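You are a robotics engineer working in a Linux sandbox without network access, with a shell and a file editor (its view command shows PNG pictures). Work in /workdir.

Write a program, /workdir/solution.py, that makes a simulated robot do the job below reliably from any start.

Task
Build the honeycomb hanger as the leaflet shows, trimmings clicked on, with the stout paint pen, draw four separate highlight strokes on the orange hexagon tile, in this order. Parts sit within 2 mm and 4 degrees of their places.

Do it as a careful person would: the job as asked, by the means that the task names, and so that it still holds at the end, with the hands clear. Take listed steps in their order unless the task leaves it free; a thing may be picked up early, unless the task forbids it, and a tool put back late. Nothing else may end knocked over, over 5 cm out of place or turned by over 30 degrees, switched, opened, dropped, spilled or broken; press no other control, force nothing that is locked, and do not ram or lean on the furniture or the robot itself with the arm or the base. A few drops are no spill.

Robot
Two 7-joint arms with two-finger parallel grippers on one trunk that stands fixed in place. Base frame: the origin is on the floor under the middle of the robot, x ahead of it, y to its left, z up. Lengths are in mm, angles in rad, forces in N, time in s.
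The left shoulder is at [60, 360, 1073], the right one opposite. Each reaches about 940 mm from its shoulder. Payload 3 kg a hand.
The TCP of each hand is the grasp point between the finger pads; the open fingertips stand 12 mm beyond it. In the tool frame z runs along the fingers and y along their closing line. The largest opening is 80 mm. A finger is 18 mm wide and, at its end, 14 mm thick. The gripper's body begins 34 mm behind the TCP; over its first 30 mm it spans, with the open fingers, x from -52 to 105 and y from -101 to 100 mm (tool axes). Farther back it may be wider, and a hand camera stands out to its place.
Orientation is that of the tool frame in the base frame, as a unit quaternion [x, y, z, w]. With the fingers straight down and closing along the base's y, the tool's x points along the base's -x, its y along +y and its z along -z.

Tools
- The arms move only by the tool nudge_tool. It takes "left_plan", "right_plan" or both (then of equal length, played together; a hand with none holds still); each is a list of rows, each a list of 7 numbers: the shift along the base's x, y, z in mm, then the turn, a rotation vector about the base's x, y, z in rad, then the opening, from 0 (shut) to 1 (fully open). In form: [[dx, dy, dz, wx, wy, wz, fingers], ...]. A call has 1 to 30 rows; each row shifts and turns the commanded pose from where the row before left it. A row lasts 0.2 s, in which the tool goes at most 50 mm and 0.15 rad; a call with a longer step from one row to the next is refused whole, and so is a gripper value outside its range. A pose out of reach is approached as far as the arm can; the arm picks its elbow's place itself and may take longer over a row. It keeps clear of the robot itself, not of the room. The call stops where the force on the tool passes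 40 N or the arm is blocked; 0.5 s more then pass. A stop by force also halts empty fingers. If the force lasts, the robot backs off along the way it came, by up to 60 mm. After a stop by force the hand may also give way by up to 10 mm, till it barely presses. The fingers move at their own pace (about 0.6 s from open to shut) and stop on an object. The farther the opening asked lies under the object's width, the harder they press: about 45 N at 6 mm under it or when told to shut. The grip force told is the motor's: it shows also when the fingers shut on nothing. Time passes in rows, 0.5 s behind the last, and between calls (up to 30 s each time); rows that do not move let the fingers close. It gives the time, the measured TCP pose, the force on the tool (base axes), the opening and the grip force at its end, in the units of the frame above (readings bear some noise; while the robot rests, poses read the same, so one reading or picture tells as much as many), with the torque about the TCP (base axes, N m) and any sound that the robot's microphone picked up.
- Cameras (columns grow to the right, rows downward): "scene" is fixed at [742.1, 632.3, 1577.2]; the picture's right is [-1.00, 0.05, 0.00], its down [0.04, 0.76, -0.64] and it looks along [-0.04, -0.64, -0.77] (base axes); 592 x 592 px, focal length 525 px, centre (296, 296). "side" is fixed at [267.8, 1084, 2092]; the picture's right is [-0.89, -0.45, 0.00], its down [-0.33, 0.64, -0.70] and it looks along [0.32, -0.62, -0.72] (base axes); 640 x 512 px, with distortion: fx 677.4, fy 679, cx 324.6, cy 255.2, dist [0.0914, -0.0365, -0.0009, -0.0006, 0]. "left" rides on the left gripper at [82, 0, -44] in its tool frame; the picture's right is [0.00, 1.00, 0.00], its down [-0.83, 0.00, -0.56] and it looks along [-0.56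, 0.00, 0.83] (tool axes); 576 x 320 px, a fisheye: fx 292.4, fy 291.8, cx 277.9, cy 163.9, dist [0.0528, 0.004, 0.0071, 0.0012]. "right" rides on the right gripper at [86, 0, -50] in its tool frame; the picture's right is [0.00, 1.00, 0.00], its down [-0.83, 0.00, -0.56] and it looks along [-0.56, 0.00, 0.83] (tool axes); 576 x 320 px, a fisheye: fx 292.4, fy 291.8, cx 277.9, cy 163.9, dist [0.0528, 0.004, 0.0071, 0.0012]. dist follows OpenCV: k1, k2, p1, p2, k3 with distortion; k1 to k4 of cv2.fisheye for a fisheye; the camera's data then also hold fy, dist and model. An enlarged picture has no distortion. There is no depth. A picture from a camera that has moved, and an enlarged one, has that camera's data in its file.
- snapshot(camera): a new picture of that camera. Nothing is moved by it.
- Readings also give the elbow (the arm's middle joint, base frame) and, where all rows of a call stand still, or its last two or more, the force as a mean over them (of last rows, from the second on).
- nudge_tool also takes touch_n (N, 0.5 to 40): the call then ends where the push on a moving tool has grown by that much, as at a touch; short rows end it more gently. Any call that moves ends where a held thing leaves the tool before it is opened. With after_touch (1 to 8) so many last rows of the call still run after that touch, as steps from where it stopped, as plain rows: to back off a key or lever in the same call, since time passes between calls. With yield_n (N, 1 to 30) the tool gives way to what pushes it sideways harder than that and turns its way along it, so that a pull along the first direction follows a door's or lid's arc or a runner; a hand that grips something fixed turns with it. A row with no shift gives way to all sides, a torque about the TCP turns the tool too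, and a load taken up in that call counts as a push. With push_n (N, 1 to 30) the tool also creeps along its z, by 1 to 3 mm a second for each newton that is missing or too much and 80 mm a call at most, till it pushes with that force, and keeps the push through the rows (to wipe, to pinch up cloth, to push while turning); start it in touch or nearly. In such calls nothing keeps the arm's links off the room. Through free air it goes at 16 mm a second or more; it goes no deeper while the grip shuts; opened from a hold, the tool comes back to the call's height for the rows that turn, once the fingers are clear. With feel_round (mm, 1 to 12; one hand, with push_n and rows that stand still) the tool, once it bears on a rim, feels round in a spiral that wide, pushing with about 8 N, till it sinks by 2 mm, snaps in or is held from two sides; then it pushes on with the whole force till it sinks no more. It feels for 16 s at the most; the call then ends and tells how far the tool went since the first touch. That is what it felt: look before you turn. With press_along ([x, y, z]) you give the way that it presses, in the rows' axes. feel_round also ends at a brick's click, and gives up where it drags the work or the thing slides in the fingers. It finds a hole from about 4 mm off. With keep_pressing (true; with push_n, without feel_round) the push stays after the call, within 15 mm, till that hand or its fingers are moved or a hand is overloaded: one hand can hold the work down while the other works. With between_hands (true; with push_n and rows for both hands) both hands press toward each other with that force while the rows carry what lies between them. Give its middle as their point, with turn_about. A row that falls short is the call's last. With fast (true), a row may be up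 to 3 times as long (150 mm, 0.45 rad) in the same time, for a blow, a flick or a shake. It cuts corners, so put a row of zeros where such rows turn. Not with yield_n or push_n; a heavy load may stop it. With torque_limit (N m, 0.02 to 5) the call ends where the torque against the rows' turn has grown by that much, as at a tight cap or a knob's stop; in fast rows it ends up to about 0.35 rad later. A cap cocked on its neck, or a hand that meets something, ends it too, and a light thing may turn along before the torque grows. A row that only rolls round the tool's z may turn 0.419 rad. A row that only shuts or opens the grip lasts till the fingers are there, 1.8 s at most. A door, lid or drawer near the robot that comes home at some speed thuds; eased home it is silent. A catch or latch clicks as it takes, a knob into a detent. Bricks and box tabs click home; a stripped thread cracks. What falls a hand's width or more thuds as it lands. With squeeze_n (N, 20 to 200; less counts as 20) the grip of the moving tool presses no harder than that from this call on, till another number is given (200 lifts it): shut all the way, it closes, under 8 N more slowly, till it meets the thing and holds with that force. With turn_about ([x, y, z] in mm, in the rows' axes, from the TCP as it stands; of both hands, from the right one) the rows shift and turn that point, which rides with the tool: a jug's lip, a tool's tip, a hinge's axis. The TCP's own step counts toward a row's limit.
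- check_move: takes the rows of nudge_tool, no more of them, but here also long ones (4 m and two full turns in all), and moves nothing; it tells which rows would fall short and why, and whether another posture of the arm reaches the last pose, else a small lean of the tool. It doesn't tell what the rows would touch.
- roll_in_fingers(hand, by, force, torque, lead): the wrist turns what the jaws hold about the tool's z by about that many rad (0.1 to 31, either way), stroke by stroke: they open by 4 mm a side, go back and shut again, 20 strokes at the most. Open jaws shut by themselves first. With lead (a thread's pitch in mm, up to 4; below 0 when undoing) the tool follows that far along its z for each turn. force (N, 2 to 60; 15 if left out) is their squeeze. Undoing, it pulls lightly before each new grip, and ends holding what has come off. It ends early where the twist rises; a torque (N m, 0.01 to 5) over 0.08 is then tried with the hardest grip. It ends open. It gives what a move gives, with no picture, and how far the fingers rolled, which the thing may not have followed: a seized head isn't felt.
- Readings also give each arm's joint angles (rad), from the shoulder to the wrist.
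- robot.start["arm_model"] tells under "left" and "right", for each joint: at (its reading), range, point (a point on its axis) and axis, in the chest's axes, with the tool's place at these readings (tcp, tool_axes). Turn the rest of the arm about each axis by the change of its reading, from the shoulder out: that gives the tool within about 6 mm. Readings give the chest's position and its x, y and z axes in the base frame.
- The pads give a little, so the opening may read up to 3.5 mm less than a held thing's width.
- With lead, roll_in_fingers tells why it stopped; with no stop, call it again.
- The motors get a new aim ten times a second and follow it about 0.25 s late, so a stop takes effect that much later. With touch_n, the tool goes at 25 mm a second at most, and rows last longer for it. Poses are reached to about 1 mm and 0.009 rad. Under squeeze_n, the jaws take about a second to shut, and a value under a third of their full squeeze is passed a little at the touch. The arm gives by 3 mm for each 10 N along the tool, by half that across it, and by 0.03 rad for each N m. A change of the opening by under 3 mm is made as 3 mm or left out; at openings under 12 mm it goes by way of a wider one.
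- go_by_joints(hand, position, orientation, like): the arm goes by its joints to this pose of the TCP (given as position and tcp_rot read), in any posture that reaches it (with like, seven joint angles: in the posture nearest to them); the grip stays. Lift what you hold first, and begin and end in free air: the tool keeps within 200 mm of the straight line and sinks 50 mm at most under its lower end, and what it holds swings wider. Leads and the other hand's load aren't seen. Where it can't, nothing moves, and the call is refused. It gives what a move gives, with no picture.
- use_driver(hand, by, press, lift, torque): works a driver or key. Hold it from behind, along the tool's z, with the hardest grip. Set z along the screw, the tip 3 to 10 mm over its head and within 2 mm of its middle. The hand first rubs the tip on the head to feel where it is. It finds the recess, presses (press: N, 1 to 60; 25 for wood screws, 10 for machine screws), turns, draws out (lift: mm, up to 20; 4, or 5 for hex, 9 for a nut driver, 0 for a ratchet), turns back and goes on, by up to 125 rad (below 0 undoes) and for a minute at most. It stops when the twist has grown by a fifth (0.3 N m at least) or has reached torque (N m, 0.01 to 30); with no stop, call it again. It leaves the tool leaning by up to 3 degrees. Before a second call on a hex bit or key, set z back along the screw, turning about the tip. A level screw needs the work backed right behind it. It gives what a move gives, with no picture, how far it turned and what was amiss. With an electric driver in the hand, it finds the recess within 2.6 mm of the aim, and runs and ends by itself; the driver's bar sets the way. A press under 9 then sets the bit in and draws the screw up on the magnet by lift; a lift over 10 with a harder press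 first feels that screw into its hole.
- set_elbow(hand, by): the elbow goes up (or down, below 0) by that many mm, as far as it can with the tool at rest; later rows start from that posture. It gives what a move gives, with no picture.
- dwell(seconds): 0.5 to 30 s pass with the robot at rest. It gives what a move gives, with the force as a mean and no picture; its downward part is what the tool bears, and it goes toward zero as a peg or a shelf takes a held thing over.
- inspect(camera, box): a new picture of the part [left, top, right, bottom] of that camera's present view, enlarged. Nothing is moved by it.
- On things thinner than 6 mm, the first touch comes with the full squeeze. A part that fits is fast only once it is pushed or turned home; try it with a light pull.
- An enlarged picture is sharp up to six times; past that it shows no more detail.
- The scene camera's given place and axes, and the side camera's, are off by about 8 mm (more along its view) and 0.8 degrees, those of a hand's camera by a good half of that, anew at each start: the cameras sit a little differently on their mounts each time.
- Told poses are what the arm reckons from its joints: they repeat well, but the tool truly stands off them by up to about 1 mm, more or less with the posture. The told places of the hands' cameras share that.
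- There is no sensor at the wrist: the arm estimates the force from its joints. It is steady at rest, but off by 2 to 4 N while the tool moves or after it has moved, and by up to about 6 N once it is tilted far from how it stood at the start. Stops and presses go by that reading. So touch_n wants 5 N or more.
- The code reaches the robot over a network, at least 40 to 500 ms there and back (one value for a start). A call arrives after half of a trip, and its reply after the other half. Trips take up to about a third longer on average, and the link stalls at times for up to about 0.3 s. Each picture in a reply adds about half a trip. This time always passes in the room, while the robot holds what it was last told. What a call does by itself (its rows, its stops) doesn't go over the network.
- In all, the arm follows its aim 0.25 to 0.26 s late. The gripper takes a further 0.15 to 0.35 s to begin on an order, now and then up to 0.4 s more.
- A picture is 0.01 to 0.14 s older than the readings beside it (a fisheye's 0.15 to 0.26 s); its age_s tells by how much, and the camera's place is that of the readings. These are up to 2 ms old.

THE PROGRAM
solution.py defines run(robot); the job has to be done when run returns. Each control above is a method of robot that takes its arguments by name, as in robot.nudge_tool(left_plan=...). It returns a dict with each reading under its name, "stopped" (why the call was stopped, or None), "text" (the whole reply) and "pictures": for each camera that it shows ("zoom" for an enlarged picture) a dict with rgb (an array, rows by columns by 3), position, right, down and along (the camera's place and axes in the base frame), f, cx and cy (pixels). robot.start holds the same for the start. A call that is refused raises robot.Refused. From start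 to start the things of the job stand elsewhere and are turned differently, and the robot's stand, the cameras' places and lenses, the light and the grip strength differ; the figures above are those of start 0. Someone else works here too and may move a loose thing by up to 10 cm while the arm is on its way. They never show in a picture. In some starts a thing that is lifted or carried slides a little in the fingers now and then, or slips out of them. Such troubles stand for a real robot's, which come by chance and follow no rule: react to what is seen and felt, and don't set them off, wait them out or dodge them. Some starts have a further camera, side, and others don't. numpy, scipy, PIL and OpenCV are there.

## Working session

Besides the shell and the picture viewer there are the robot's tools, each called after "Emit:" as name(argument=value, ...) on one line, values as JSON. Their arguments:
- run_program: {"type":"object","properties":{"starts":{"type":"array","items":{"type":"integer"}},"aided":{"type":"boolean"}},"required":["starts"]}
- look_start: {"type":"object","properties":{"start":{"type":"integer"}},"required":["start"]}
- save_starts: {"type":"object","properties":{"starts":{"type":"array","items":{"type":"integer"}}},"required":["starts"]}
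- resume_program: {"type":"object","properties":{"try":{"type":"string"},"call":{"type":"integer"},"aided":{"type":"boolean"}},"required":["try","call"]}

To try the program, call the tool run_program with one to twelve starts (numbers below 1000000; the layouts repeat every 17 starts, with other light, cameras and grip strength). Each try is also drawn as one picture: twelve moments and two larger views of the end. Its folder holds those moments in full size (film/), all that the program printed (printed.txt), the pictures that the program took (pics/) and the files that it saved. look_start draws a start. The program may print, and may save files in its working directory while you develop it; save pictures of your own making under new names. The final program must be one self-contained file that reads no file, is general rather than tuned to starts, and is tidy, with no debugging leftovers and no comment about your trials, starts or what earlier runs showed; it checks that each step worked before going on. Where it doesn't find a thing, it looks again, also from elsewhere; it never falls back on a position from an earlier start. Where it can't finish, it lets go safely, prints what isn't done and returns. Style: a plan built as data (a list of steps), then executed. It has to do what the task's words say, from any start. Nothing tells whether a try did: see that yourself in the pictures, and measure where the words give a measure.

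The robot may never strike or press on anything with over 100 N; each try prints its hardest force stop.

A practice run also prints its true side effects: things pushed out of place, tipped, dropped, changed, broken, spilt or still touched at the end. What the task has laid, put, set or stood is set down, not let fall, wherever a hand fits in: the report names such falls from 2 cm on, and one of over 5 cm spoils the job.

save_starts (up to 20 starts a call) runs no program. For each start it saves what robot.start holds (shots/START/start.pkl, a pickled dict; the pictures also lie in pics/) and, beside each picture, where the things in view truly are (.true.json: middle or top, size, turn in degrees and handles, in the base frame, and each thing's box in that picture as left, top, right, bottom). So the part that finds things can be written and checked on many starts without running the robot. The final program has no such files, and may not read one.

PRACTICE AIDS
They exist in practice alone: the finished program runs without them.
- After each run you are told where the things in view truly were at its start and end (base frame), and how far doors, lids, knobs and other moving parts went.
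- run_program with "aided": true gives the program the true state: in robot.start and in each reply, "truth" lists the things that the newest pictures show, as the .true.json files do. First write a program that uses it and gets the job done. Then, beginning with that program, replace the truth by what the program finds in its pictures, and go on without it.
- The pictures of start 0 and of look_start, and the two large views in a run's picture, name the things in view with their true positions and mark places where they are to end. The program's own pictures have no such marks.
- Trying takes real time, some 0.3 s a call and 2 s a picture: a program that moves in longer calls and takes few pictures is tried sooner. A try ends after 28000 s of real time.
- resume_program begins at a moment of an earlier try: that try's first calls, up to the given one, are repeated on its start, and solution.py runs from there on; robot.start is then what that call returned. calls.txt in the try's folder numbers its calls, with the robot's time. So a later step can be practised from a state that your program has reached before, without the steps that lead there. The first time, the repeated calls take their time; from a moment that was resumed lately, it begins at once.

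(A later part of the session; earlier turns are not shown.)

View /workdir/tmp/a.png

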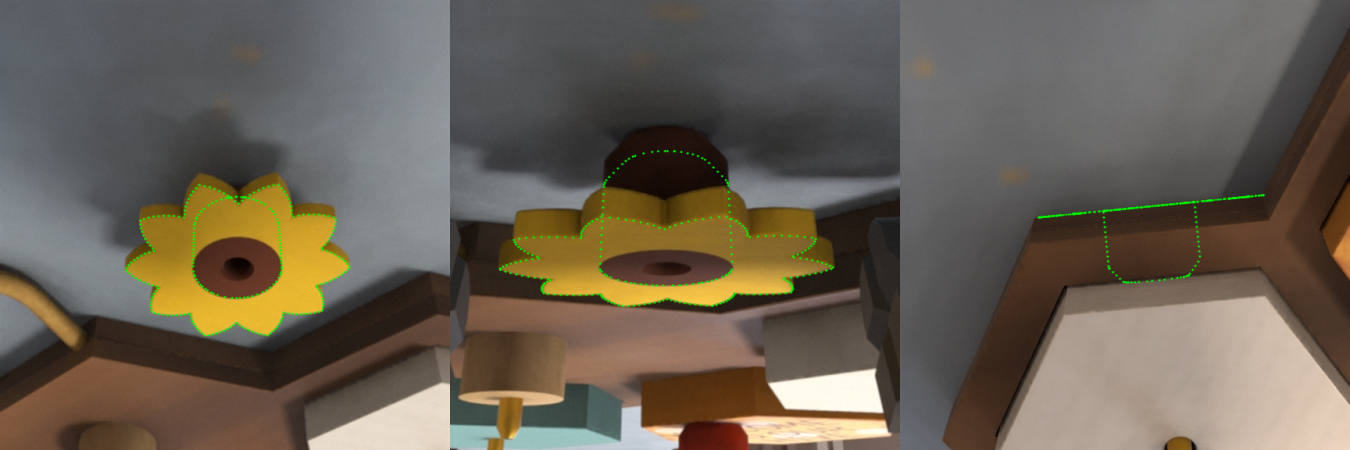

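```bash
cd /workdir && wc -l dev/*.py && cat dev/drops.txt
```

```text
   105 dev/dbg.py
    75 dev/efit.py
    37 dev/lib0.py
   139 dev/p1_geom.py
   227 dev/p2_things.py
   128 dev/p3_vision.py
    97 dev/p3b_chart.py
   189 dev/p4_hand.py
   352 dev/p5_bench.py
   184 dev/p6_scout.py
   492 dev/p7_job.py
    42 dev/x_data.py
    40 dev/x_phys1.py
    12 dev/x_phys2.py
    17 dev/x_survey.py
    40 dev/x_t.py
  2176 total
1 orange white teal bead sunflower bee bow pen penback
```

```bash
cd /workdir && cat dev/p1_geom.py dev/p2_things.py
```

```text
"""Builds the honeycomb hanger and draws four highlight strokes on its orange tile.

Lengths are in mm, angles in rad.  A pose is a 4 x 4 matrix in the base frame.
"""
import copy
import functools
import itertools
from typing import Callable, NamedTuple

import cv2
import numpy as np
from scipy import ndimage
from scipy.spatial import ConvexHull
from scipy.spatial.distance import cdist
from scipy.spatial.transform import Rotation

DEG = np.pi / 180


class Trouble(Exception):
    """A step did not work out; the text says why."""


# --------------------------------------------------------------------------- poses

def pose(x=0.0, y=0.0, z=0.0, yaw=0.0):
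    c, s = np.cos(yaw), np.sin(yaw)
    return np.array([[c, -s, 0, x], [s, c, 0, y], [0, 0, 1, z], [0, 0, 0, 1.0]])


def twist(six):
    """The pose with this shift and rotation vector."""
    T = np.eye(4)
    T[:3, :3] = cv2.Rodrigues(np.asarray(six[3:6], float))[0]
    T[:3, 3] = six[:3]
    return T


def inv(T):
    out = np.eye(4)
    out[:3, :3] = T[:3, :3].T
    out[:3, 3] = -T[:3, :3].T @ T[:3, 3]
    return out


def apply(T, points):
    return np.asarray(points, float) @ T[:3, :3].T + T[:3, 3]


def yaw_of(T):
    return np.arctan2(T[1, 0] - T[0, 1], T[0, 0] + T[1, 1])


def levelled(T):
    return pose(*T[:3, 3], yaw_of(T))


def lean_of(T):
    return np.arccos(np.clip(T[2, 2], -1, 1))


def wrap(angle, period=2 * np.pi):
    return (angle + period / 2) % period - period / 2


def unit(angle):
    return np.array([np.cos(angle), np.sin(angle)])


def norm(v):
    return np.linalg.norm(v, axis=-1)


# --------------------------------------------------------------------------- shapes

def ring(radius, z, centre=(0, 0), corners=32, narrow=1.0):
    """A closed polygon at height z with a corner on the x axis."""
    a = np.linspace(0, 2 * np.pi, corners + 1)
    return np.c_[centre[0] + radius * np.cos(a), centre[1] + narrow * radius * np.sin(a), np.full(len(a), z)]


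def lathe(profile, **how):
    return np.vstack([ring(radius, z, **how) for radius, z in profile])


def box(xs, ys, zs):
    return np.array(list(itertools.product(xs, ys, zs)), float)


class Solid:
    """A convex body."""

    def __init__(self, points):
        self.hull = ConvexHull(points)
        self.points = np.asarray(points, float)
        self.planes = np.unique(self.hull.equations.round(5), axis=0)

    def outline(self, eye):
        """The edges that bound it as seen from the eye, as pairs of points."""
        front = self.hull.equations @ np.r_[eye, 1] > 0
        facet, k = np.nonzero(front[:, None] & ~front[self.hull.neighbors])
        corners = self.hull.simplices
        return self.points[np.c_[corners[facet, (k + 1) % 3], corners[facet, (k + 2) % 3]]]

    def hides(self, eye, points, grow=-0.2):
        start = self.planes @ np.r_[eye, 1] - grow
        slope = (points - eye) @ self.planes[:, :3].T
        at = -start / np.where(abs(slope) < 1e-9, 1e-9, slope)
        enter = np.where(slope < 0, at, 0).max(1)
        leave = np.where(slope >= 0, at, 1).min(1)
        return enter < leave


class Shape:
    """What a thing looks like: bodies with an outline, lines on it, and bodies that only hide."""

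    def __init__(self, bodies=(), lines=(), hiders=(), step=1.0):
        self.bodies = [Solid(b) for b in bodies]
        self.solids = self.bodies + [Solid(b) for b in hiders]
        self.lines = [np.stack([line[:-1], line[1:]], 1) for line in map(np.asarray, lines)]
        self.points = np.vstack([solid.points for solid in self.solids] + [line[:, 0] for line in self.lines])
        self.step = step

    def hides(self, eye, points, grow=-0.2):
        return np.any([solid.hides(eye, points, grow) for solid in self.solids], axis=0)

    def edges(self, eye, sparse=1.0):
        """Points on the edges that the eye sees, and the edges' directions there."""
        pieces = np.concatenate(self.lines + [body.outline(eye) for body in self.bodies])
        span = pieces[:, 1] - pieces[:, 0]
        length = norm(span)
        end = np.cumsum(length)
        at = np.arange(self.step / 2, end[-1], self.step * sparse)
        k = np.searchsorted(end, at)
        along = span[k] / length[k, None]
        points = pieces[k, 1] - along * (end[k] - at)[:, None]
        seen = ~self.hides(eye, points)
        return points[seen], along[seen]


# --------------------------------------------------------------------------- the kit

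TILE_RADIUS, TILE_HEIGHT, TILE_WIDTH = 31.9, 14.0, 55.3
HANGING_HOLE = (0.0, 22.0)
CELLS = {"orange": (0.0, -34.0), "teal": (-58.9, 0.0), "white": (58.9, 0.0), "top": (0.0, 34.0)}
POCKETS = ("orange", "teal", "white")
LOBE_RADIUS, POCKET_RADIUS = 42.0, 32.5
FLOOR, RIM, DECK, PEG_TOP = 6.0, 11.0, 20.0, 26.0
PEGS = {"bead": (0.0, -12.0), "bee": CELLS["teal"], "sunflower": CELLS["white"], "bow": (0.0, 44.0)}
SEATS = {**{name: pose(*CELLS[name], FLOOR) for name in POCKETS}, **{name: pose(*at, DECK) for name, at in PEGS.items()}}
FINGERTIP, FINGER_WIDTH, FULL_GAP = 12.0, 18.0, 80.0
BITE = 5.0                              # how far the fingertips reach below the place that they pinch
TILT_RANGE = (-44 * DEG, 20 * DEG)      # beyond it the hand's body or its camera would meet the table
PEN_LENGTH, PEN_RADIUS, PEN_FOOT, STAND_HEIGHT = 125.0, 7.9, 9.0, 46.0


def hexagon(radius, z, centre=(0, 0)):
    return ring(radius, z, centre, corners=6)


def hexagon_discs(radius, top, centre=(0, 0)):
    corners = hexagon(radius * 0.7, 0, centre)[:6, :2]
    return [(*centre, radius * 0.866, top)] + [(*c, radius * 0.26, top) for c in corners]


def frame_shape():
    lines, hiders = [], []
    for name, centre in CELLS.items():
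        hiders.append(lathe([(LOBE_RADIUS, 0.5), (LOBE_RADIUS, RIM)], centre=centre, corners=6))
        for z in (0.5, RIM):
            corners = hexagon(LOBE_RADIUS, z, centre)
            for side in np.stack([corners[:-1], corners[1:]], 1):
                if np.sum(norm(np.array(list(CELLS.values())) - side.mean(0)[:2]) < LOBE_RADIUS) == 1:
                    lines.append(side * 0.88 + side[::-1] * 0.12)
        if name in POCKETS:
            lines.append(hexagon(POCKET_RADIUS, RIM, centre))
    bodies = [lathe([(1.95, RIM), (1.95, PEG_TOP - 2.2), (1.2, PEG_TOP - 1)], centre=peg, corners=16)
              for peg in PEGS.values()]
    boss = lathe([(9, RIM), (9, DECK + 0.35)], centre=PEGS["bow"])
    return Shape(bodies + [boss], lines + [ring(9, DECK + 0.35, PEGS["bow"])], hiders, step=2.0)


def tile_shape(hole):
    body = lathe([(TILE_RADIUS, 1.0), (TILE_RADIUS, TILE_HEIGHT)], corners=6)
    return Shape([body], [hexagon(TILE_RADIUS, TILE_HEIGHT)] + 3 * [ring(2.55, TILE_HEIGHT, hole)], step=1.3)


def bead_shape():
    return Shape([lathe([(6, 0), (7.5, 2), (7.5, 10), (4, 14)])], [ring(7.5, 10), ring(4, 14)], step=0.5)


def sunflower_shape():
    radius = np.tile([14.2, 15.7, 16.9, 18, 18.9, 18, 16.9, 15.7], 11)[:81]
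    angle = (np.arange(81) / 8 - 0.5) * np.pi / 5
    petals = np.c_[radius * np.cos(angle), radius * np.sin(angle), np.full(81, 3.3)]
    return Shape([lathe([(7.45, 3.3), (7.45, 12.6), (5.4, 15)])], [petals], step=0.8)


def bee_shape():
    length, width, waist, dome = 15.9, 8.35, 9.1, 4.8
    back = [(length * np.cos(a), waist + dome * np.sin(a)) for a in np.linspace(0, 1.45, 6)]
    arc = np.linspace(0, np.pi, 13)
    stripes = []
    for x in (-11.5, -7.4, -3.85, 3.85, 7.15, 10.5):
        size = np.sqrt(1 - (x / length) ** 2)
        stripes.append(np.c_[np.full(15, x), np.r_[1, np.cos(arc), -1] * width * size,
                             np.r_[0.5, waist + dome * size * np.sin(arc), 0.5]])
    wing = apply(pose(-1, 4.8, 0, -0.49), lathe([(7.5, 13.3), (7.5, 14.6)], narrow=0.48, corners=24))
    return Shape([lathe([(length, 0)] + back, narrow=width / length), wing, wing * [1, -1, 1]], stripes, step=0.8)


@functools.lru_cache
def bow_shape(narrow=1.0):
    """The bow is soft: a grip across its knot narrows it."""
    x = np.array([9, 13.7, 17.6, 20.9, 25.5, 27.8, 29, 28.2, 25.9])
    z = np.array([10.3, 12.85, 14.5, 14.6, 13.9, 12, 8.5, 5, 2.4])
    half = np.array([7.6, 9.1, 9.95, 10.55, 11.35, 11.8, 12, 11.8, 11.5])
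    hems = [np.c_[x, y, z] for y in (half, -half)]
    stripes = [np.c_[x, y + 0 * x, z][4 * (abs(y) > 9):] for y in (-10, -5, 0, 5, 10)]
    checks = [box([x], ys, [z]) for x, z in ((17.6, 14.5), (25.96, 13.5), (28.85, 7.85)) for ys in ((-9.5, -5.3), (0.3, 4.7))]
    tail = np.c_[[3.5, 16.15, 18.9, 26.75, 15.9], [-10, -35, -27.1, -27.5, -14], np.full(5, 3.8)]
    loop = np.vstack(hems + [box([6], [-3, 3], [7, 9]), box([20], [-10, 10], [1.2])])
    both = [np.array([side, narrow, 1]) for side in (1, -1)]
    lines = [line * side for line in hems + stripes + checks + [tail] for side in both]
    return Shape([lathe([(8.05, 2), (8.05, 12.4), (5.1, 16.6)], narrow=narrow)], lines + [ring(5.1, 16.6, narrow=narrow)],
                 [loop * side for side in both], step=0.9)


def pen_shape():
    nib = lathe([(0.5, 0), (1, 0.6), (1, 4.5)], corners=12)
    holder = lathe([(1.5, 4.4), (4.7, 14.3), (4.7, 22.5)])
    neck = lathe([(6.5, 22), (PEN_RADIUS, 23.4), (PEN_RADIUS, 49.2)])
    label = lathe([(7.5, 49), (7.5, 112.2)])
    cap = lathe([(PEN_RADIUS, 112), (PEN_RADIUS, PEN_LENGTH - 1), (7, PEN_LENGTH)])
    return Shape([nib, holder, neck, label, cap], [ring(7.7, 49.2), ring(PEN_RADIUS, 112), ring(7, PEN_LENGTH)], step=1.2)


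def stand_shape():
    corner = [(24 + 6 * np.cos(a), 24 + 6 * np.sin(a), 0) for a in np.linspace(0, np.pi / 2, 5)]
    rim = np.vstack([apply(pose(yaw=k * np.pi / 2), corner) for k in range(4)] + [corner[:1]])
    top = rim + [0, 0, STAND_HEIGHT]
    return Shape([np.vstack([rim, top])], [top, ring(8.9, STAND_HEIGHT)], step=2.0)


class Grip(NamedTuple):
    """A way to hold a thing, in its own axes: tips is the height of the fingertips; a rough grip may tip it."""

    heading: float
    width: float
    tips: float
    x: float = 0.0
    y: float = 0.0
    tilt: float = 0.0
    rough: bool = False

    def across(self, T):
        """The line along which the fingers close on the thing at this pose."""
        return T[:3, :2] @ unit(self.heading + 90 * DEG)

    def stance(self, T):
        x, y, _ = self.across(T)
        above = FINGERTIP * np.cos(self.tilt) + FINGER_WIDTH / 2 * abs(np.sin(self.tilt)) - BITE
        return np.r_[apply(T, [self.x, self.y, self.tips + BITE]) + [0, 0, above], np.arctan2(-x, y), self.tilt]

    def pitch(self, T):
        """The tilt at which the fingers would point along the thing's own axis."""
        return np.arctan2(-T[:2, 2] @ unit(self.stance(T)[3]), T[2, 2])

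    def landing(self, T, goal):
        """The stance that brings the thing from its pose to the goal, as far as the hand can tilt over the table."""
        tilt = self.tilt + wrap(self.pitch(goal) - self.pitch(T))
        return self._replace(tilt=np.clip(tilt, min(TILT_RANGE[0], self.tilt), max(TILT_RANGE[1], self.tilt))).stance(goal)

    def gap(self):
        return min(self.width + 13, FULL_GAP)


def grips(step, width, tips, **more):
    return [Grip(heading * DEG, width, tips, **more) for heading in range(0, 360, step)]


def attitudes(leans, step):
    """Turns that tip a thing by each of these angles, towards all sides in steps of that angle."""
    return [pose(yaw=side) @ twist([0, 0, 0, lean * DEG, 0, 0]) for lean in leans
            for side in np.linspace(0, 2 * np.pi, max(1, round(360 * np.sin(lean * DEG) / step)), endpoint=False)]


class Kind:
    """A thing of the kit.

    discs: (x, y, radius, top) of upright cylinders that it fills, which reach down by depth at the most.
    period: the turn after which it looks the same (0 if round).  tumbles: the attitudes that it may fall into.
    grips serve to mount it, handles to shift it on the table, and pinches to pick it up after a fall.
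    """

    def __init__(self, title, shape, discs, period, grips=(), handles=(), pinches=(), tumbles=(), depth=np.inf):
        self.title, self.shape, self.period, self.tumbles = title, shape, period * DEG, tumbles
        self.grips, self.handles, self.pinches = grips, handles or grips, pinches or handles or grips
        discs = np.array(discs, float)
        self.radii, self.heads = discs[:, 2], discs[:, [0, 1, 3]]
        self.feet = np.c_[discs[:, :2], np.maximum(discs[:, 3] - depth, 0)]
        self.radius, self.height = max(norm(discs[:, :2]) + self.radii), discs[:, 3].max()
        self.hull = np.vstack([ring(r, z, (x, y), corners=6) for x, y, r, top in discs for z in (0, top)])

    def discs(self, T):
        """Upright cylinders (x, y, lowest z, radius, highest z) that hold it at this pose."""
        feet, heads = apply(T, self.feet), apply(T, self.heads)
        slant = self.radii * np.sin(lean_of(T))
        return np.c_[(feet + heads)[:, :2] / 2, np.minimum(feet, heads)[:, 2] - slant,
                     self.radii + norm((heads - feet)[:, :2]) / 2, np.maximum(feet, heads)[:, 2] + slant]

    def middle(self, T):
        return apply(T, [0, 0, self.height / 2])


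def tile_kind(colour, hole, period):
    pinches = [Grip(heading, TILE_WIDTH, tips, *aside * unit(heading), rough=True)
               for heading in np.arange(0, 360, 60) * DEG for aside in (0, -9, 9) for tips in (2.0, 5.0, 8.0)]
    return Kind(colour + " tile", tile_shape(hole), hexagon_discs(TILE_RADIUS, TILE_HEIGHT), period,
                grips(60, TILE_WIDTH, 4.8), grips(60, TILE_WIDTH, 2.5), pinches, attitudes(range(0, 51, 10), 10))


def frame_handles(filled):
    """The outer walls of the empty pockets, and the tiles in the others."""
    handles = []
    for name in POCKETS:
        if name in filled:
            handles += grips(60, TILE_WIDTH, RIM + 2, x=CELLS[name][0], y=CELLS[name][1])
            continue
        for out in np.arange(30, 360, 60) * DEG:
            x, y = CELLS[name] + 0.433 * (LOBE_RADIUS + POCKET_RADIUS) * unit(out)
            if np.sum(norm(np.array(list(CELLS.values())) - (x, y)) < LOBE_RADIUS) == 1:
                handles += [Grip(out + side * 90 * DEG, 8.2, FLOOR + 1.8, x, y) for side in (1, -1)]
    return handles


FRAME_DISCS = (sum((hexagon_discs(LOBE_RADIUS, RIM, centre) for centre in CELLS.values()), [])
               + [(*peg, 3, PEG_TOP) for peg in PEGS.values()] + [(*PEGS["bow"], 9, DECK), (0, 88, 22, 9)])
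BOW_DISCS = [(0, 0, 8, 16)] + [(side * x, y, radius, top) for side in (1, -1) for x, y, radius, top in
                               [(18, 0, 11, 15), (24, 7, 6, 15), (24, -7, 6, 15), (10, -17, 7, 4), (18, -27, 9, 4)]]
BOW_LOOPS = [Grip((end + skew) * DEG, 24 + abs(skew) / 2, 5.8, x, rough=True)
             for end in (0, 180) for skew in (-20, 0, 20) for x in (-19, 19)]
STAND_DISCS = [(x, y, 15, STAND_HEIGHT) for x in (-17, 0, 17) for y in (-17, 0, 17)]
PEN_TIPS = 92.0
PEN_DISCS = [(0, 0, PEN_RADIUS + 3, top) for top in np.arange(1, 11) * PEN_LENGTH / 10]
PEN_PINCHES = [Grip(side * 90 * DEG, 2 * PEN_RADIUS, tips) for side in (1, -1) for tips in (PEN_TIPS, 77, 62, 47, 32)]
PEN_LYING = pose(z=PEN_RADIUS) @ twist([0, 0, 0, 90 * DEG, 0, 0]) @ pose(z=-PEN_LENGTH / 2)
ANY_WAY_UP = attitudes(range(0, 181, 18), 18)

KINDS = {
    "frame": Kind("frame", frame_shape(), FRAME_DISCS, 360),
    "orange": tile_kind("orange", HANGING_HOLE, 360),
    "white": tile_kind("white", (0, 0), 60),
    "teal": tile_kind("teal", (0, 0), 60),
    "bead": Kind("red bead", bead_shape(), [(0, 0, 7.5, 14)], 0, grips(20, 15, 2.5),
                 pinches=grips(15, 15, 2.5, rough=True), tumbles=ANY_WAY_UP),
    "sunflower": Kind("sunflower", sunflower_shape(), [(0, 0, 19, 3.3), (0, 0, 7.5, 15)], 36, grips(18, 15, 4.8),
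                      pinches=grips(18, 15, 4.8) + grips(18, 37, -3.0, rough=True), tumbles=ANY_WAY_UP),
    "bee": Kind("bee", bee_shape(), [(0, 0, 9.5, 15), (-8, 0, 8, 14), (8, 0, 8, 14)], 360, grips(180, 17, 2.5),
                grips(180, 17, 2.5) + grips(18, 32, 2.5, rough=True), tumbles=ANY_WAY_UP),
    "bow": Kind("bow", bow_shape(), BOW_DISCS, 360, grips(180, 16, 5.8),
                grips(180, 16, 5.8) + grips(18, 63, 5.8, rough=True) + BOW_LOOPS, tumbles=attitudes(range(0, 61, 12), 12)),
    "stand": Kind("pen stand", stand_shape(), STAND_DISCS, 90, grips(20, 2 * PEN_RADIUS, PEN_FOOT + PEN_TIPS)),
    "pen": Kind("pen", pen_shape(), PEN_DISCS, 0, grips(20, 2 * PEN_RADIUS, PEN_TIPS), pinches=PEN_PINCHES,
                tumbles=attitudes(range(50, 131, 8), 4), depth=PEN_LENGTH / 10),
}
```

```bash
cd /workdir && cat dev/p3_vision.py dev/p3b_chart.py
```

```text
# --------------------------------------------------------------------------- seeing

class View:
    """An enlarged picture of a hand's camera, with the true place of that camera."""

    def __init__(self, picture, tool, camera, hiders=()):
        self.rgb = picture["rgb"]
        self.f, self.centre = picture["f"], np.array([picture["cx"], picture["cy"]]) - 0.5
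        self.size = np.array(self.rgb.shape[1::-1])
        self.tool, self.camera = tool, camera
        self.hiders = list(hiders)
        self.tone = cv2.GaussianBlur(np.log(self.rgb.astype(np.float32) + 30), (0, 0), 0.9)

    def pixels(self, points):
        q = apply(inv(self.camera), points)
        return self.centre + self.f * q[..., :2] / np.maximum(q[..., 2:], 1)

    def on_plane(self, pixels, z):
        rays = np.append((pixels - self.centre) / self.f, np.ones_like(pixels[..., :1]), -1) @ self.camera[:3, :3].T
        return self.camera[:3, 3] + rays * (z - self.camera[2, 3]) / rays[..., 2:]

    def sample(self, image, pixels):
        flat = pixels.astype(np.float32).reshape(len(pixels), -1, 2)
        values = cv2.remap(image, flat, None, cv2.INTER_LINEAR, borderMode=cv2.BORDER_REPLICATE)
        return values.reshape(pixels.shape[:-1] + image.shape[2:])

    def shows(self, points, others=()):
        """Which points lie in the picture, hidden neither by the fingers nor by the other things."""
        at = self.pixels(points)
        seen = np.all((at > 4) & (at < self.size - 5), axis=-1)
        for shape, T in self.hiders + list(others):
            back = inv(T)
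            seen &= ~shape.hides(apply(back, self.camera[:3, 3]), apply(back, points), grow=0.3)
        return seen

    def edges(self, shape, T, others=(), sparse=1.0):
        """Per visible edge point: its pixel, the normal there, how a twist of T moves it, and mm per pixel."""
        C = inv(self.camera) @ T
        points, along = shape.edges(inv(C)[:3, 3], sparse)
        seen = self.shows(apply(T, points), others) if len(points) else np.zeros(0, bool)
        points, along = points[seen], along[seen]
        q = apply(C, points)
        slope = np.zeros((len(q), 2, 3))
        slope[:, 0, 0] = slope[:, 1, 1] = 1
        slope[:, :, 2] = -q[:, :2] / q[:, 2:]
        slope = slope @ C[:3, :3] * (self.f / q[:, 2])[:, None, None]
        tangent = np.einsum("nij,nj->ni", slope, along)
        normal = tangent[:, ::-1] * [1, -1] / np.maximum(norm(tangent), 1e-9)[:, None]
        motion = np.concatenate([slope, np.cross(points[:, None], slope)], axis=2)
        return self.centre + self.f * q[:, :2] / q[:, 2:], normal, motion, q[:, 2] / self.f

    def nearest_edges(self, pixels, normal, reach):
        """How far along each normal the picture's edge lies (pixels), and whether there is one."""
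        steps = np.arange(-reach - 2, reach + 3)
        tangent = normal[:, ::-1] * [1, -1]
        strip = self.sample(self.tone, pixels[:, None, None] + steps[:, None, None] * normal[:, None, None]
                            + np.arange(-2, 3)[:, None] * tangent[:, None, None])
        across = norm((strip[:, 2:] - strip[:, :-2]).mean(2)) / 2
        lengthwise = norm(strip[:, 1:-1, -1] - strip[:, 1:-1, 0]) / 4
        before, here, after = across[:, :-2], across[:, 1:-1], across[:, 2:]
        peak = (here >= before) & (here > after) & (here > 0.014) & (here > 1.5 * lengthwise[:, 1:-1])
        best = np.argmax(peak * np.sqrt(here) * np.exp(-0.8 * (steps[2:-2] / reach) ** 2), axis=1)
        k = np.arange(len(best)), best
        fraction = 0.5 * (before[k] - after[k]) / np.minimum(before[k] - 2 * here[k] + after[k], -1e-9)
        return steps[2:-2][best] + np.clip(fraction, -1, 1), peak[k]

    def directions(self, blur):
        """The direction of the picture's edges as cosine and sine of twice their normal's angle."""
        gx, gy = (cv2.Sobel(self.tone, cv2.CV_32F, *order, scale=1 / 8) for order in ((1, 0), (0, 1)))
        xx, yy, xy = (gx * gx).sum(2), (gy * gy).sum(2), (gx * gy).sum(2)
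        return cv2.GaussianBlur(np.dstack([xx - yy, 2 * xy]) / (xx + yy + 0.035 ** 2)[..., None], (0, 0), blur)


class Sighting:
    """A fitted pose, the share of the edges that agree with it, and how many were in view."""

    def __init__(self, T, quality=0.0, count=0):
        self.pose, self.quality, self.count = T, quality, count


def refine(view, shape, T, expected, doubt, others=(), reaches=(2.5, 1.5, 1.0, 0.6, 0.4)):
    """Pulls a shape onto the picture's edges; doubt tells how far it may stand from the expected pose."""
    for reach in reaches:
        pixels, normal, motion, scale = view.edges(shape, T, others)
        if len(pixels) < 15:
            return Sighting(T)
        offset, found = view.nearest_edges(pixels, normal, max(2, int(reach / scale.mean())))
        offset, slope = offset * scale, np.einsum("ni,nij->nj", normal, motion) * scale[:, None]
        away = inv(expected) @ T
        away = np.r_[away[:3, 3], Rotation.from_matrix(away[:3, :3]).as_rotvec()]
        stiff, step = 1 / np.square(doubt), np.zeros(6)
        for _ in range(6):
            loose = max(0.3 * reach, 0.5 * scale.mean())
            weight = found / (1 + ((offset - slope @ step) / loose) ** 2) * min(1, 60 / len(pixels)) / loose ** 2
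            step = np.linalg.solve(slope.T @ (slope * weight[:, None]) + np.diag(stiff),
                                   slope.T @ (weight * offset) - stiff * away)
        T = T @ twist(step)
    agree = found & (abs(offset - slope @ step) < np.maximum(0.35, 1.1 * scale))
    return Sighting(T, agree.mean(), len(agree))


def locate(view, shape, guesses, doubt, shift=(3, 3, 0), turn=0.0, others=(), tries=3):
    """The best fit of a shape within that shift, and that turn about its own z, of one of the guesses."""
    pixels, _, _, scale = view.edges(shape, guesses[0], others)
    if len(pixels) < 15:
        return Sighting(guesses[0])
    size = norm(pixels - pixels.mean(0)).mean() * scale.mean()
    grain = max(1.0, 2 * scale.mean(), max(shift) / 12)
    field = view.directions(0.5 * grain / scale.mean())
    shifts = box(*(np.linspace(-s, s, 2 * round(s / g) + 1) for s, g in zip(shift, (grain, grain, 2 * grain))))

    def best_shift(T):
        at, normal, motion, _ = view.edges(shape, T, others, sparse=max(1, len(pixels) / 130))
        if len(at) < 8:
            return -1, T
        wanted = np.c_[normal[:, 0] ** 2 - normal[:, 1] ** 2, 2 * normal[:, 0] * normal[:, 1]]
        moved = at[:, None] + (shifts @ T[:3, :3]) @ motion[:, :, :3].transpose(0, 2, 1)
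        score = np.einsum("nsk,nk->s", view.sample(field, moved), wanted) / len(at)
        return score.max(), pose(*shifts[score.argmax()]) @ T

    peaks = []
    for guess in guesses:
        starts = [best_shift(guess @ pose(yaw=yaw)) for yaw in np.linspace(-turn, turn, 2 * round(turn * size / grain) + 1)]
        peaks += [s for k, s in enumerate(starts) if s[0] >= max(n[0] for n in starts[max(0, k - 2):k + 3])]
    reaches = grain * np.array([1.5, 1.2, 0.8, 0.6, 0.4])
    sightings = [refine(view, shape, T, T, doubt, others, reaches) for _, T in sorted(peaks, key=lambda s: -s[0])[:tries]]
    return max(sightings, key=lambda s: s.quality)


# Colours against the table's: logarithms of red to green, green to blue, and brightness.
PALETTE = {"table": (0, 0, 0), "shade": (0.02, 0.02, -0.45), "white": (0.1, 0.12, 0.28), "black": (0.1, 0.13, -0.9),
           "teal": (-0.22, 0.06, -0.15), "orange": (0.37, 0.75, -0.15), "yellow": (0.3, 1.15, -0.3),
           "red": (0.95, 0.3, -0.65), "brown": (0.42, 0.37, -0.75), "tan": (0.26, 0.39, -0.12)}

# What a thing shows from above: (colours, from radius, to radius, least and usual share of that ring).
GROUND = "table shade"
MARKS = {
    "frame": [("brown", 0, 60, 0.5, 0.95)],
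    "orange": [("orange", 0, 30, 0.25, 0.6), ("orange tan white", 0, 30, 0.5, 0.9)],
    "white": [("white", 0, 30, 0.4, 0.9), (GROUND, 40, 46, 0.2, 0.5)],
    "teal": [("teal", 0, 30, 0.4, 0.95)],
    "bead": [("red", 0, 8, 0.3, 0.85)],
    "sunflower": [("yellow orange", 9, 17, 0.4, 0.8), ("brown red", 0, 6, 0.3, 0.8)],
    "bee": [("yellow orange tan", 0, 16, 0.05, 0.2), ("black", 0, 16, 0.0, 0.04), ("white", 0, 12, 0.05, 0.2),
            (GROUND, 21, 28, 0.8, 0.97), ("table", 18, 28, 0.4, 0.75)],
    "bow": [("orange tan brown", 0, 8, 0.4, 0.85), ("black", 10, 28, 0.02, 0.1), ("black white shade", 14, 28, 0.25, 0.5),
            (GROUND + " black white", 14, 40, 0.8, 0.93)],
    "stand": [("tan", 0, 32, 0.4, 0.9)],
    "pen": [("black", 0, 7, 0.15, 0.6), ("black", 0, 32, 0.03, 0.2)],
}


def largest(mask):
    labels, _ = ndimage.label(mask)
    return (labels == 1 + np.argmax(np.bincount(labels.ravel(), minlength=2)[1:]))


def filled(mask):
    """The convex hull of a mask."""
    hull = np.zeros(mask.shape, np.uint8)
    if mask.any():
        cv2.fillConvexPoly(hull, cv2.convexHull(cv2.findNonZero(mask.astype(np.uint8))), 1)
    return hull > 0


class Chart:
    """A wide view laid flat on the table: the bare table, the leaflet, and the colours of the rest."""

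    CELL = 1.5

    def __init__(self, view, height):
        self.view = view
        heading = stance_of(view.tool)[3]
        ahead, across = np.meshgrid(np.arange(-120, 600, self.CELL), np.arange(-420, 420, self.CELL), indexing="ij")
        self.points = apply(pose(*view.camera[:2, 3], height, heading), np.dstack([ahead, across, 0 * ahead]))
        size, coarse = ahead.shape[::-1], self.points[::4, ::4]
        seen = view.shows(coarse.reshape(-1, 3)).reshape(coarse.shape[:2])
        seen = ndimage.minimum_filter(cv2.resize(seen.astype(np.uint8), size, interpolation=cv2.INTER_NEAREST), 9) > 0
        rgb = view.sample(view.rgb, view.pixels(self.points)).astype(np.float32)
        tone = np.log(cv2.GaussianBlur(rgb, (0, 0), 0.7) + 8)
        slope = sum(np.square(cv2.Sobel(tone, cv2.CV_32F, *order, scale=1 / 8)).sum(2) for order in ((1, 0), (0, 1)))
        self.bare = largest(seen & (cv2.GaussianBlur(np.sqrt(slope), (0, 0), 1.5) < 0.022))
        weight = self.bare[::4, ::4].astype(np.float32) + 1e-4
        known = np.where(self.bare[..., None], tone, np.median(tone[self.bare], axis=0))[::4, ::4]
        table = cv2.GaussianBlur(known * weight[..., None], (0, 0), 7) / cv2.GaussianBlur(weight, (0, 0), 7)[..., None]
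        colour = (tone - cv2.resize(table, size)) @ np.array([[1, -1, 0], [0, 1, -1], [1 / 3, 1 / 3, 1 / 3]], np.float32).T
        apart = [np.square((colour - np.float32(c)) * np.float32([1, 0.7, 0.4])).sum(2) for c in PALETTE.values()]
        self.colour = np.where(seen, np.argmin(apart, axis=0), -1)
        self.colour[~filled(self.bare)] = -1
        self.paper = cv2.GaussianBlur(self.coloured("white").astype(np.float32), (0, 0), 3) > 0.6
        labels, count = ndimage.label((self.colour >= 0) & ~self.bare)
        for k, cut in enumerate(ndimage.find_objects(labels), 1):
            mine = labels[cut] == k
            around = tuple(slice(max(0, c.start - 1), c.stop + 1) for c in cut)
            big = (self.paper[cut] & mine).sum() * self.CELL ** 2 > 4500
            cut_off = np.any(self.colour[around][ndimage.binary_dilation(labels[around] == k)] < 0)
            if not (big or cut_off and ahead[cut].max() > 400):
                self.paper[cut] &= ~mine
        self.paper &= ~self.bare
        self.colour[filled(self.paper)] = -1

    def coloured(self, names):
        return np.isin(self.colour, [list(PALETTE).index(name) for name in names.split()])

    def spot(self, name, covered, near=None):
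        """Where a thing's colours show best outside the covered discs, and how well (1 at best).

        A thing that fell near a known place may lie on others; the rest have bare table round them.
        """
        score = np.ones(self.colour.shape, np.float32)
        if near is not None:
            score /= 1 + (norm(self.points[..., :2] - near[:2]) / 200) ** 2
        for x, y, radius in covered:
            score[norm(self.points[..., :2] - (x, y)) < radius] = 0
        for colours, inner, outer, least, usual in MARKS[name]:
            if near is None or "table" not in colours:
                steps = np.arange(-int(outer / self.CELL), int(outer / self.CELL) + 1) * self.CELL
                radius = np.hypot(steps, steps[:, None])
                kernel = ((radius >= inner) & (radius <= outer)).astype(np.float32)
                found = cv2.filter2D(self.coloured(colours).astype(np.float32), -1, kernel / kernel.sum())
                least = least if near is None else least / 2
                score = score * np.clip((found - least) / (usual - least), 0, 1)
        best = np.unravel_index(cv2.GaussianBlur(score, (0, 0), 2).argmax(), score.shape)
        return self.points[best], score[best]
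```

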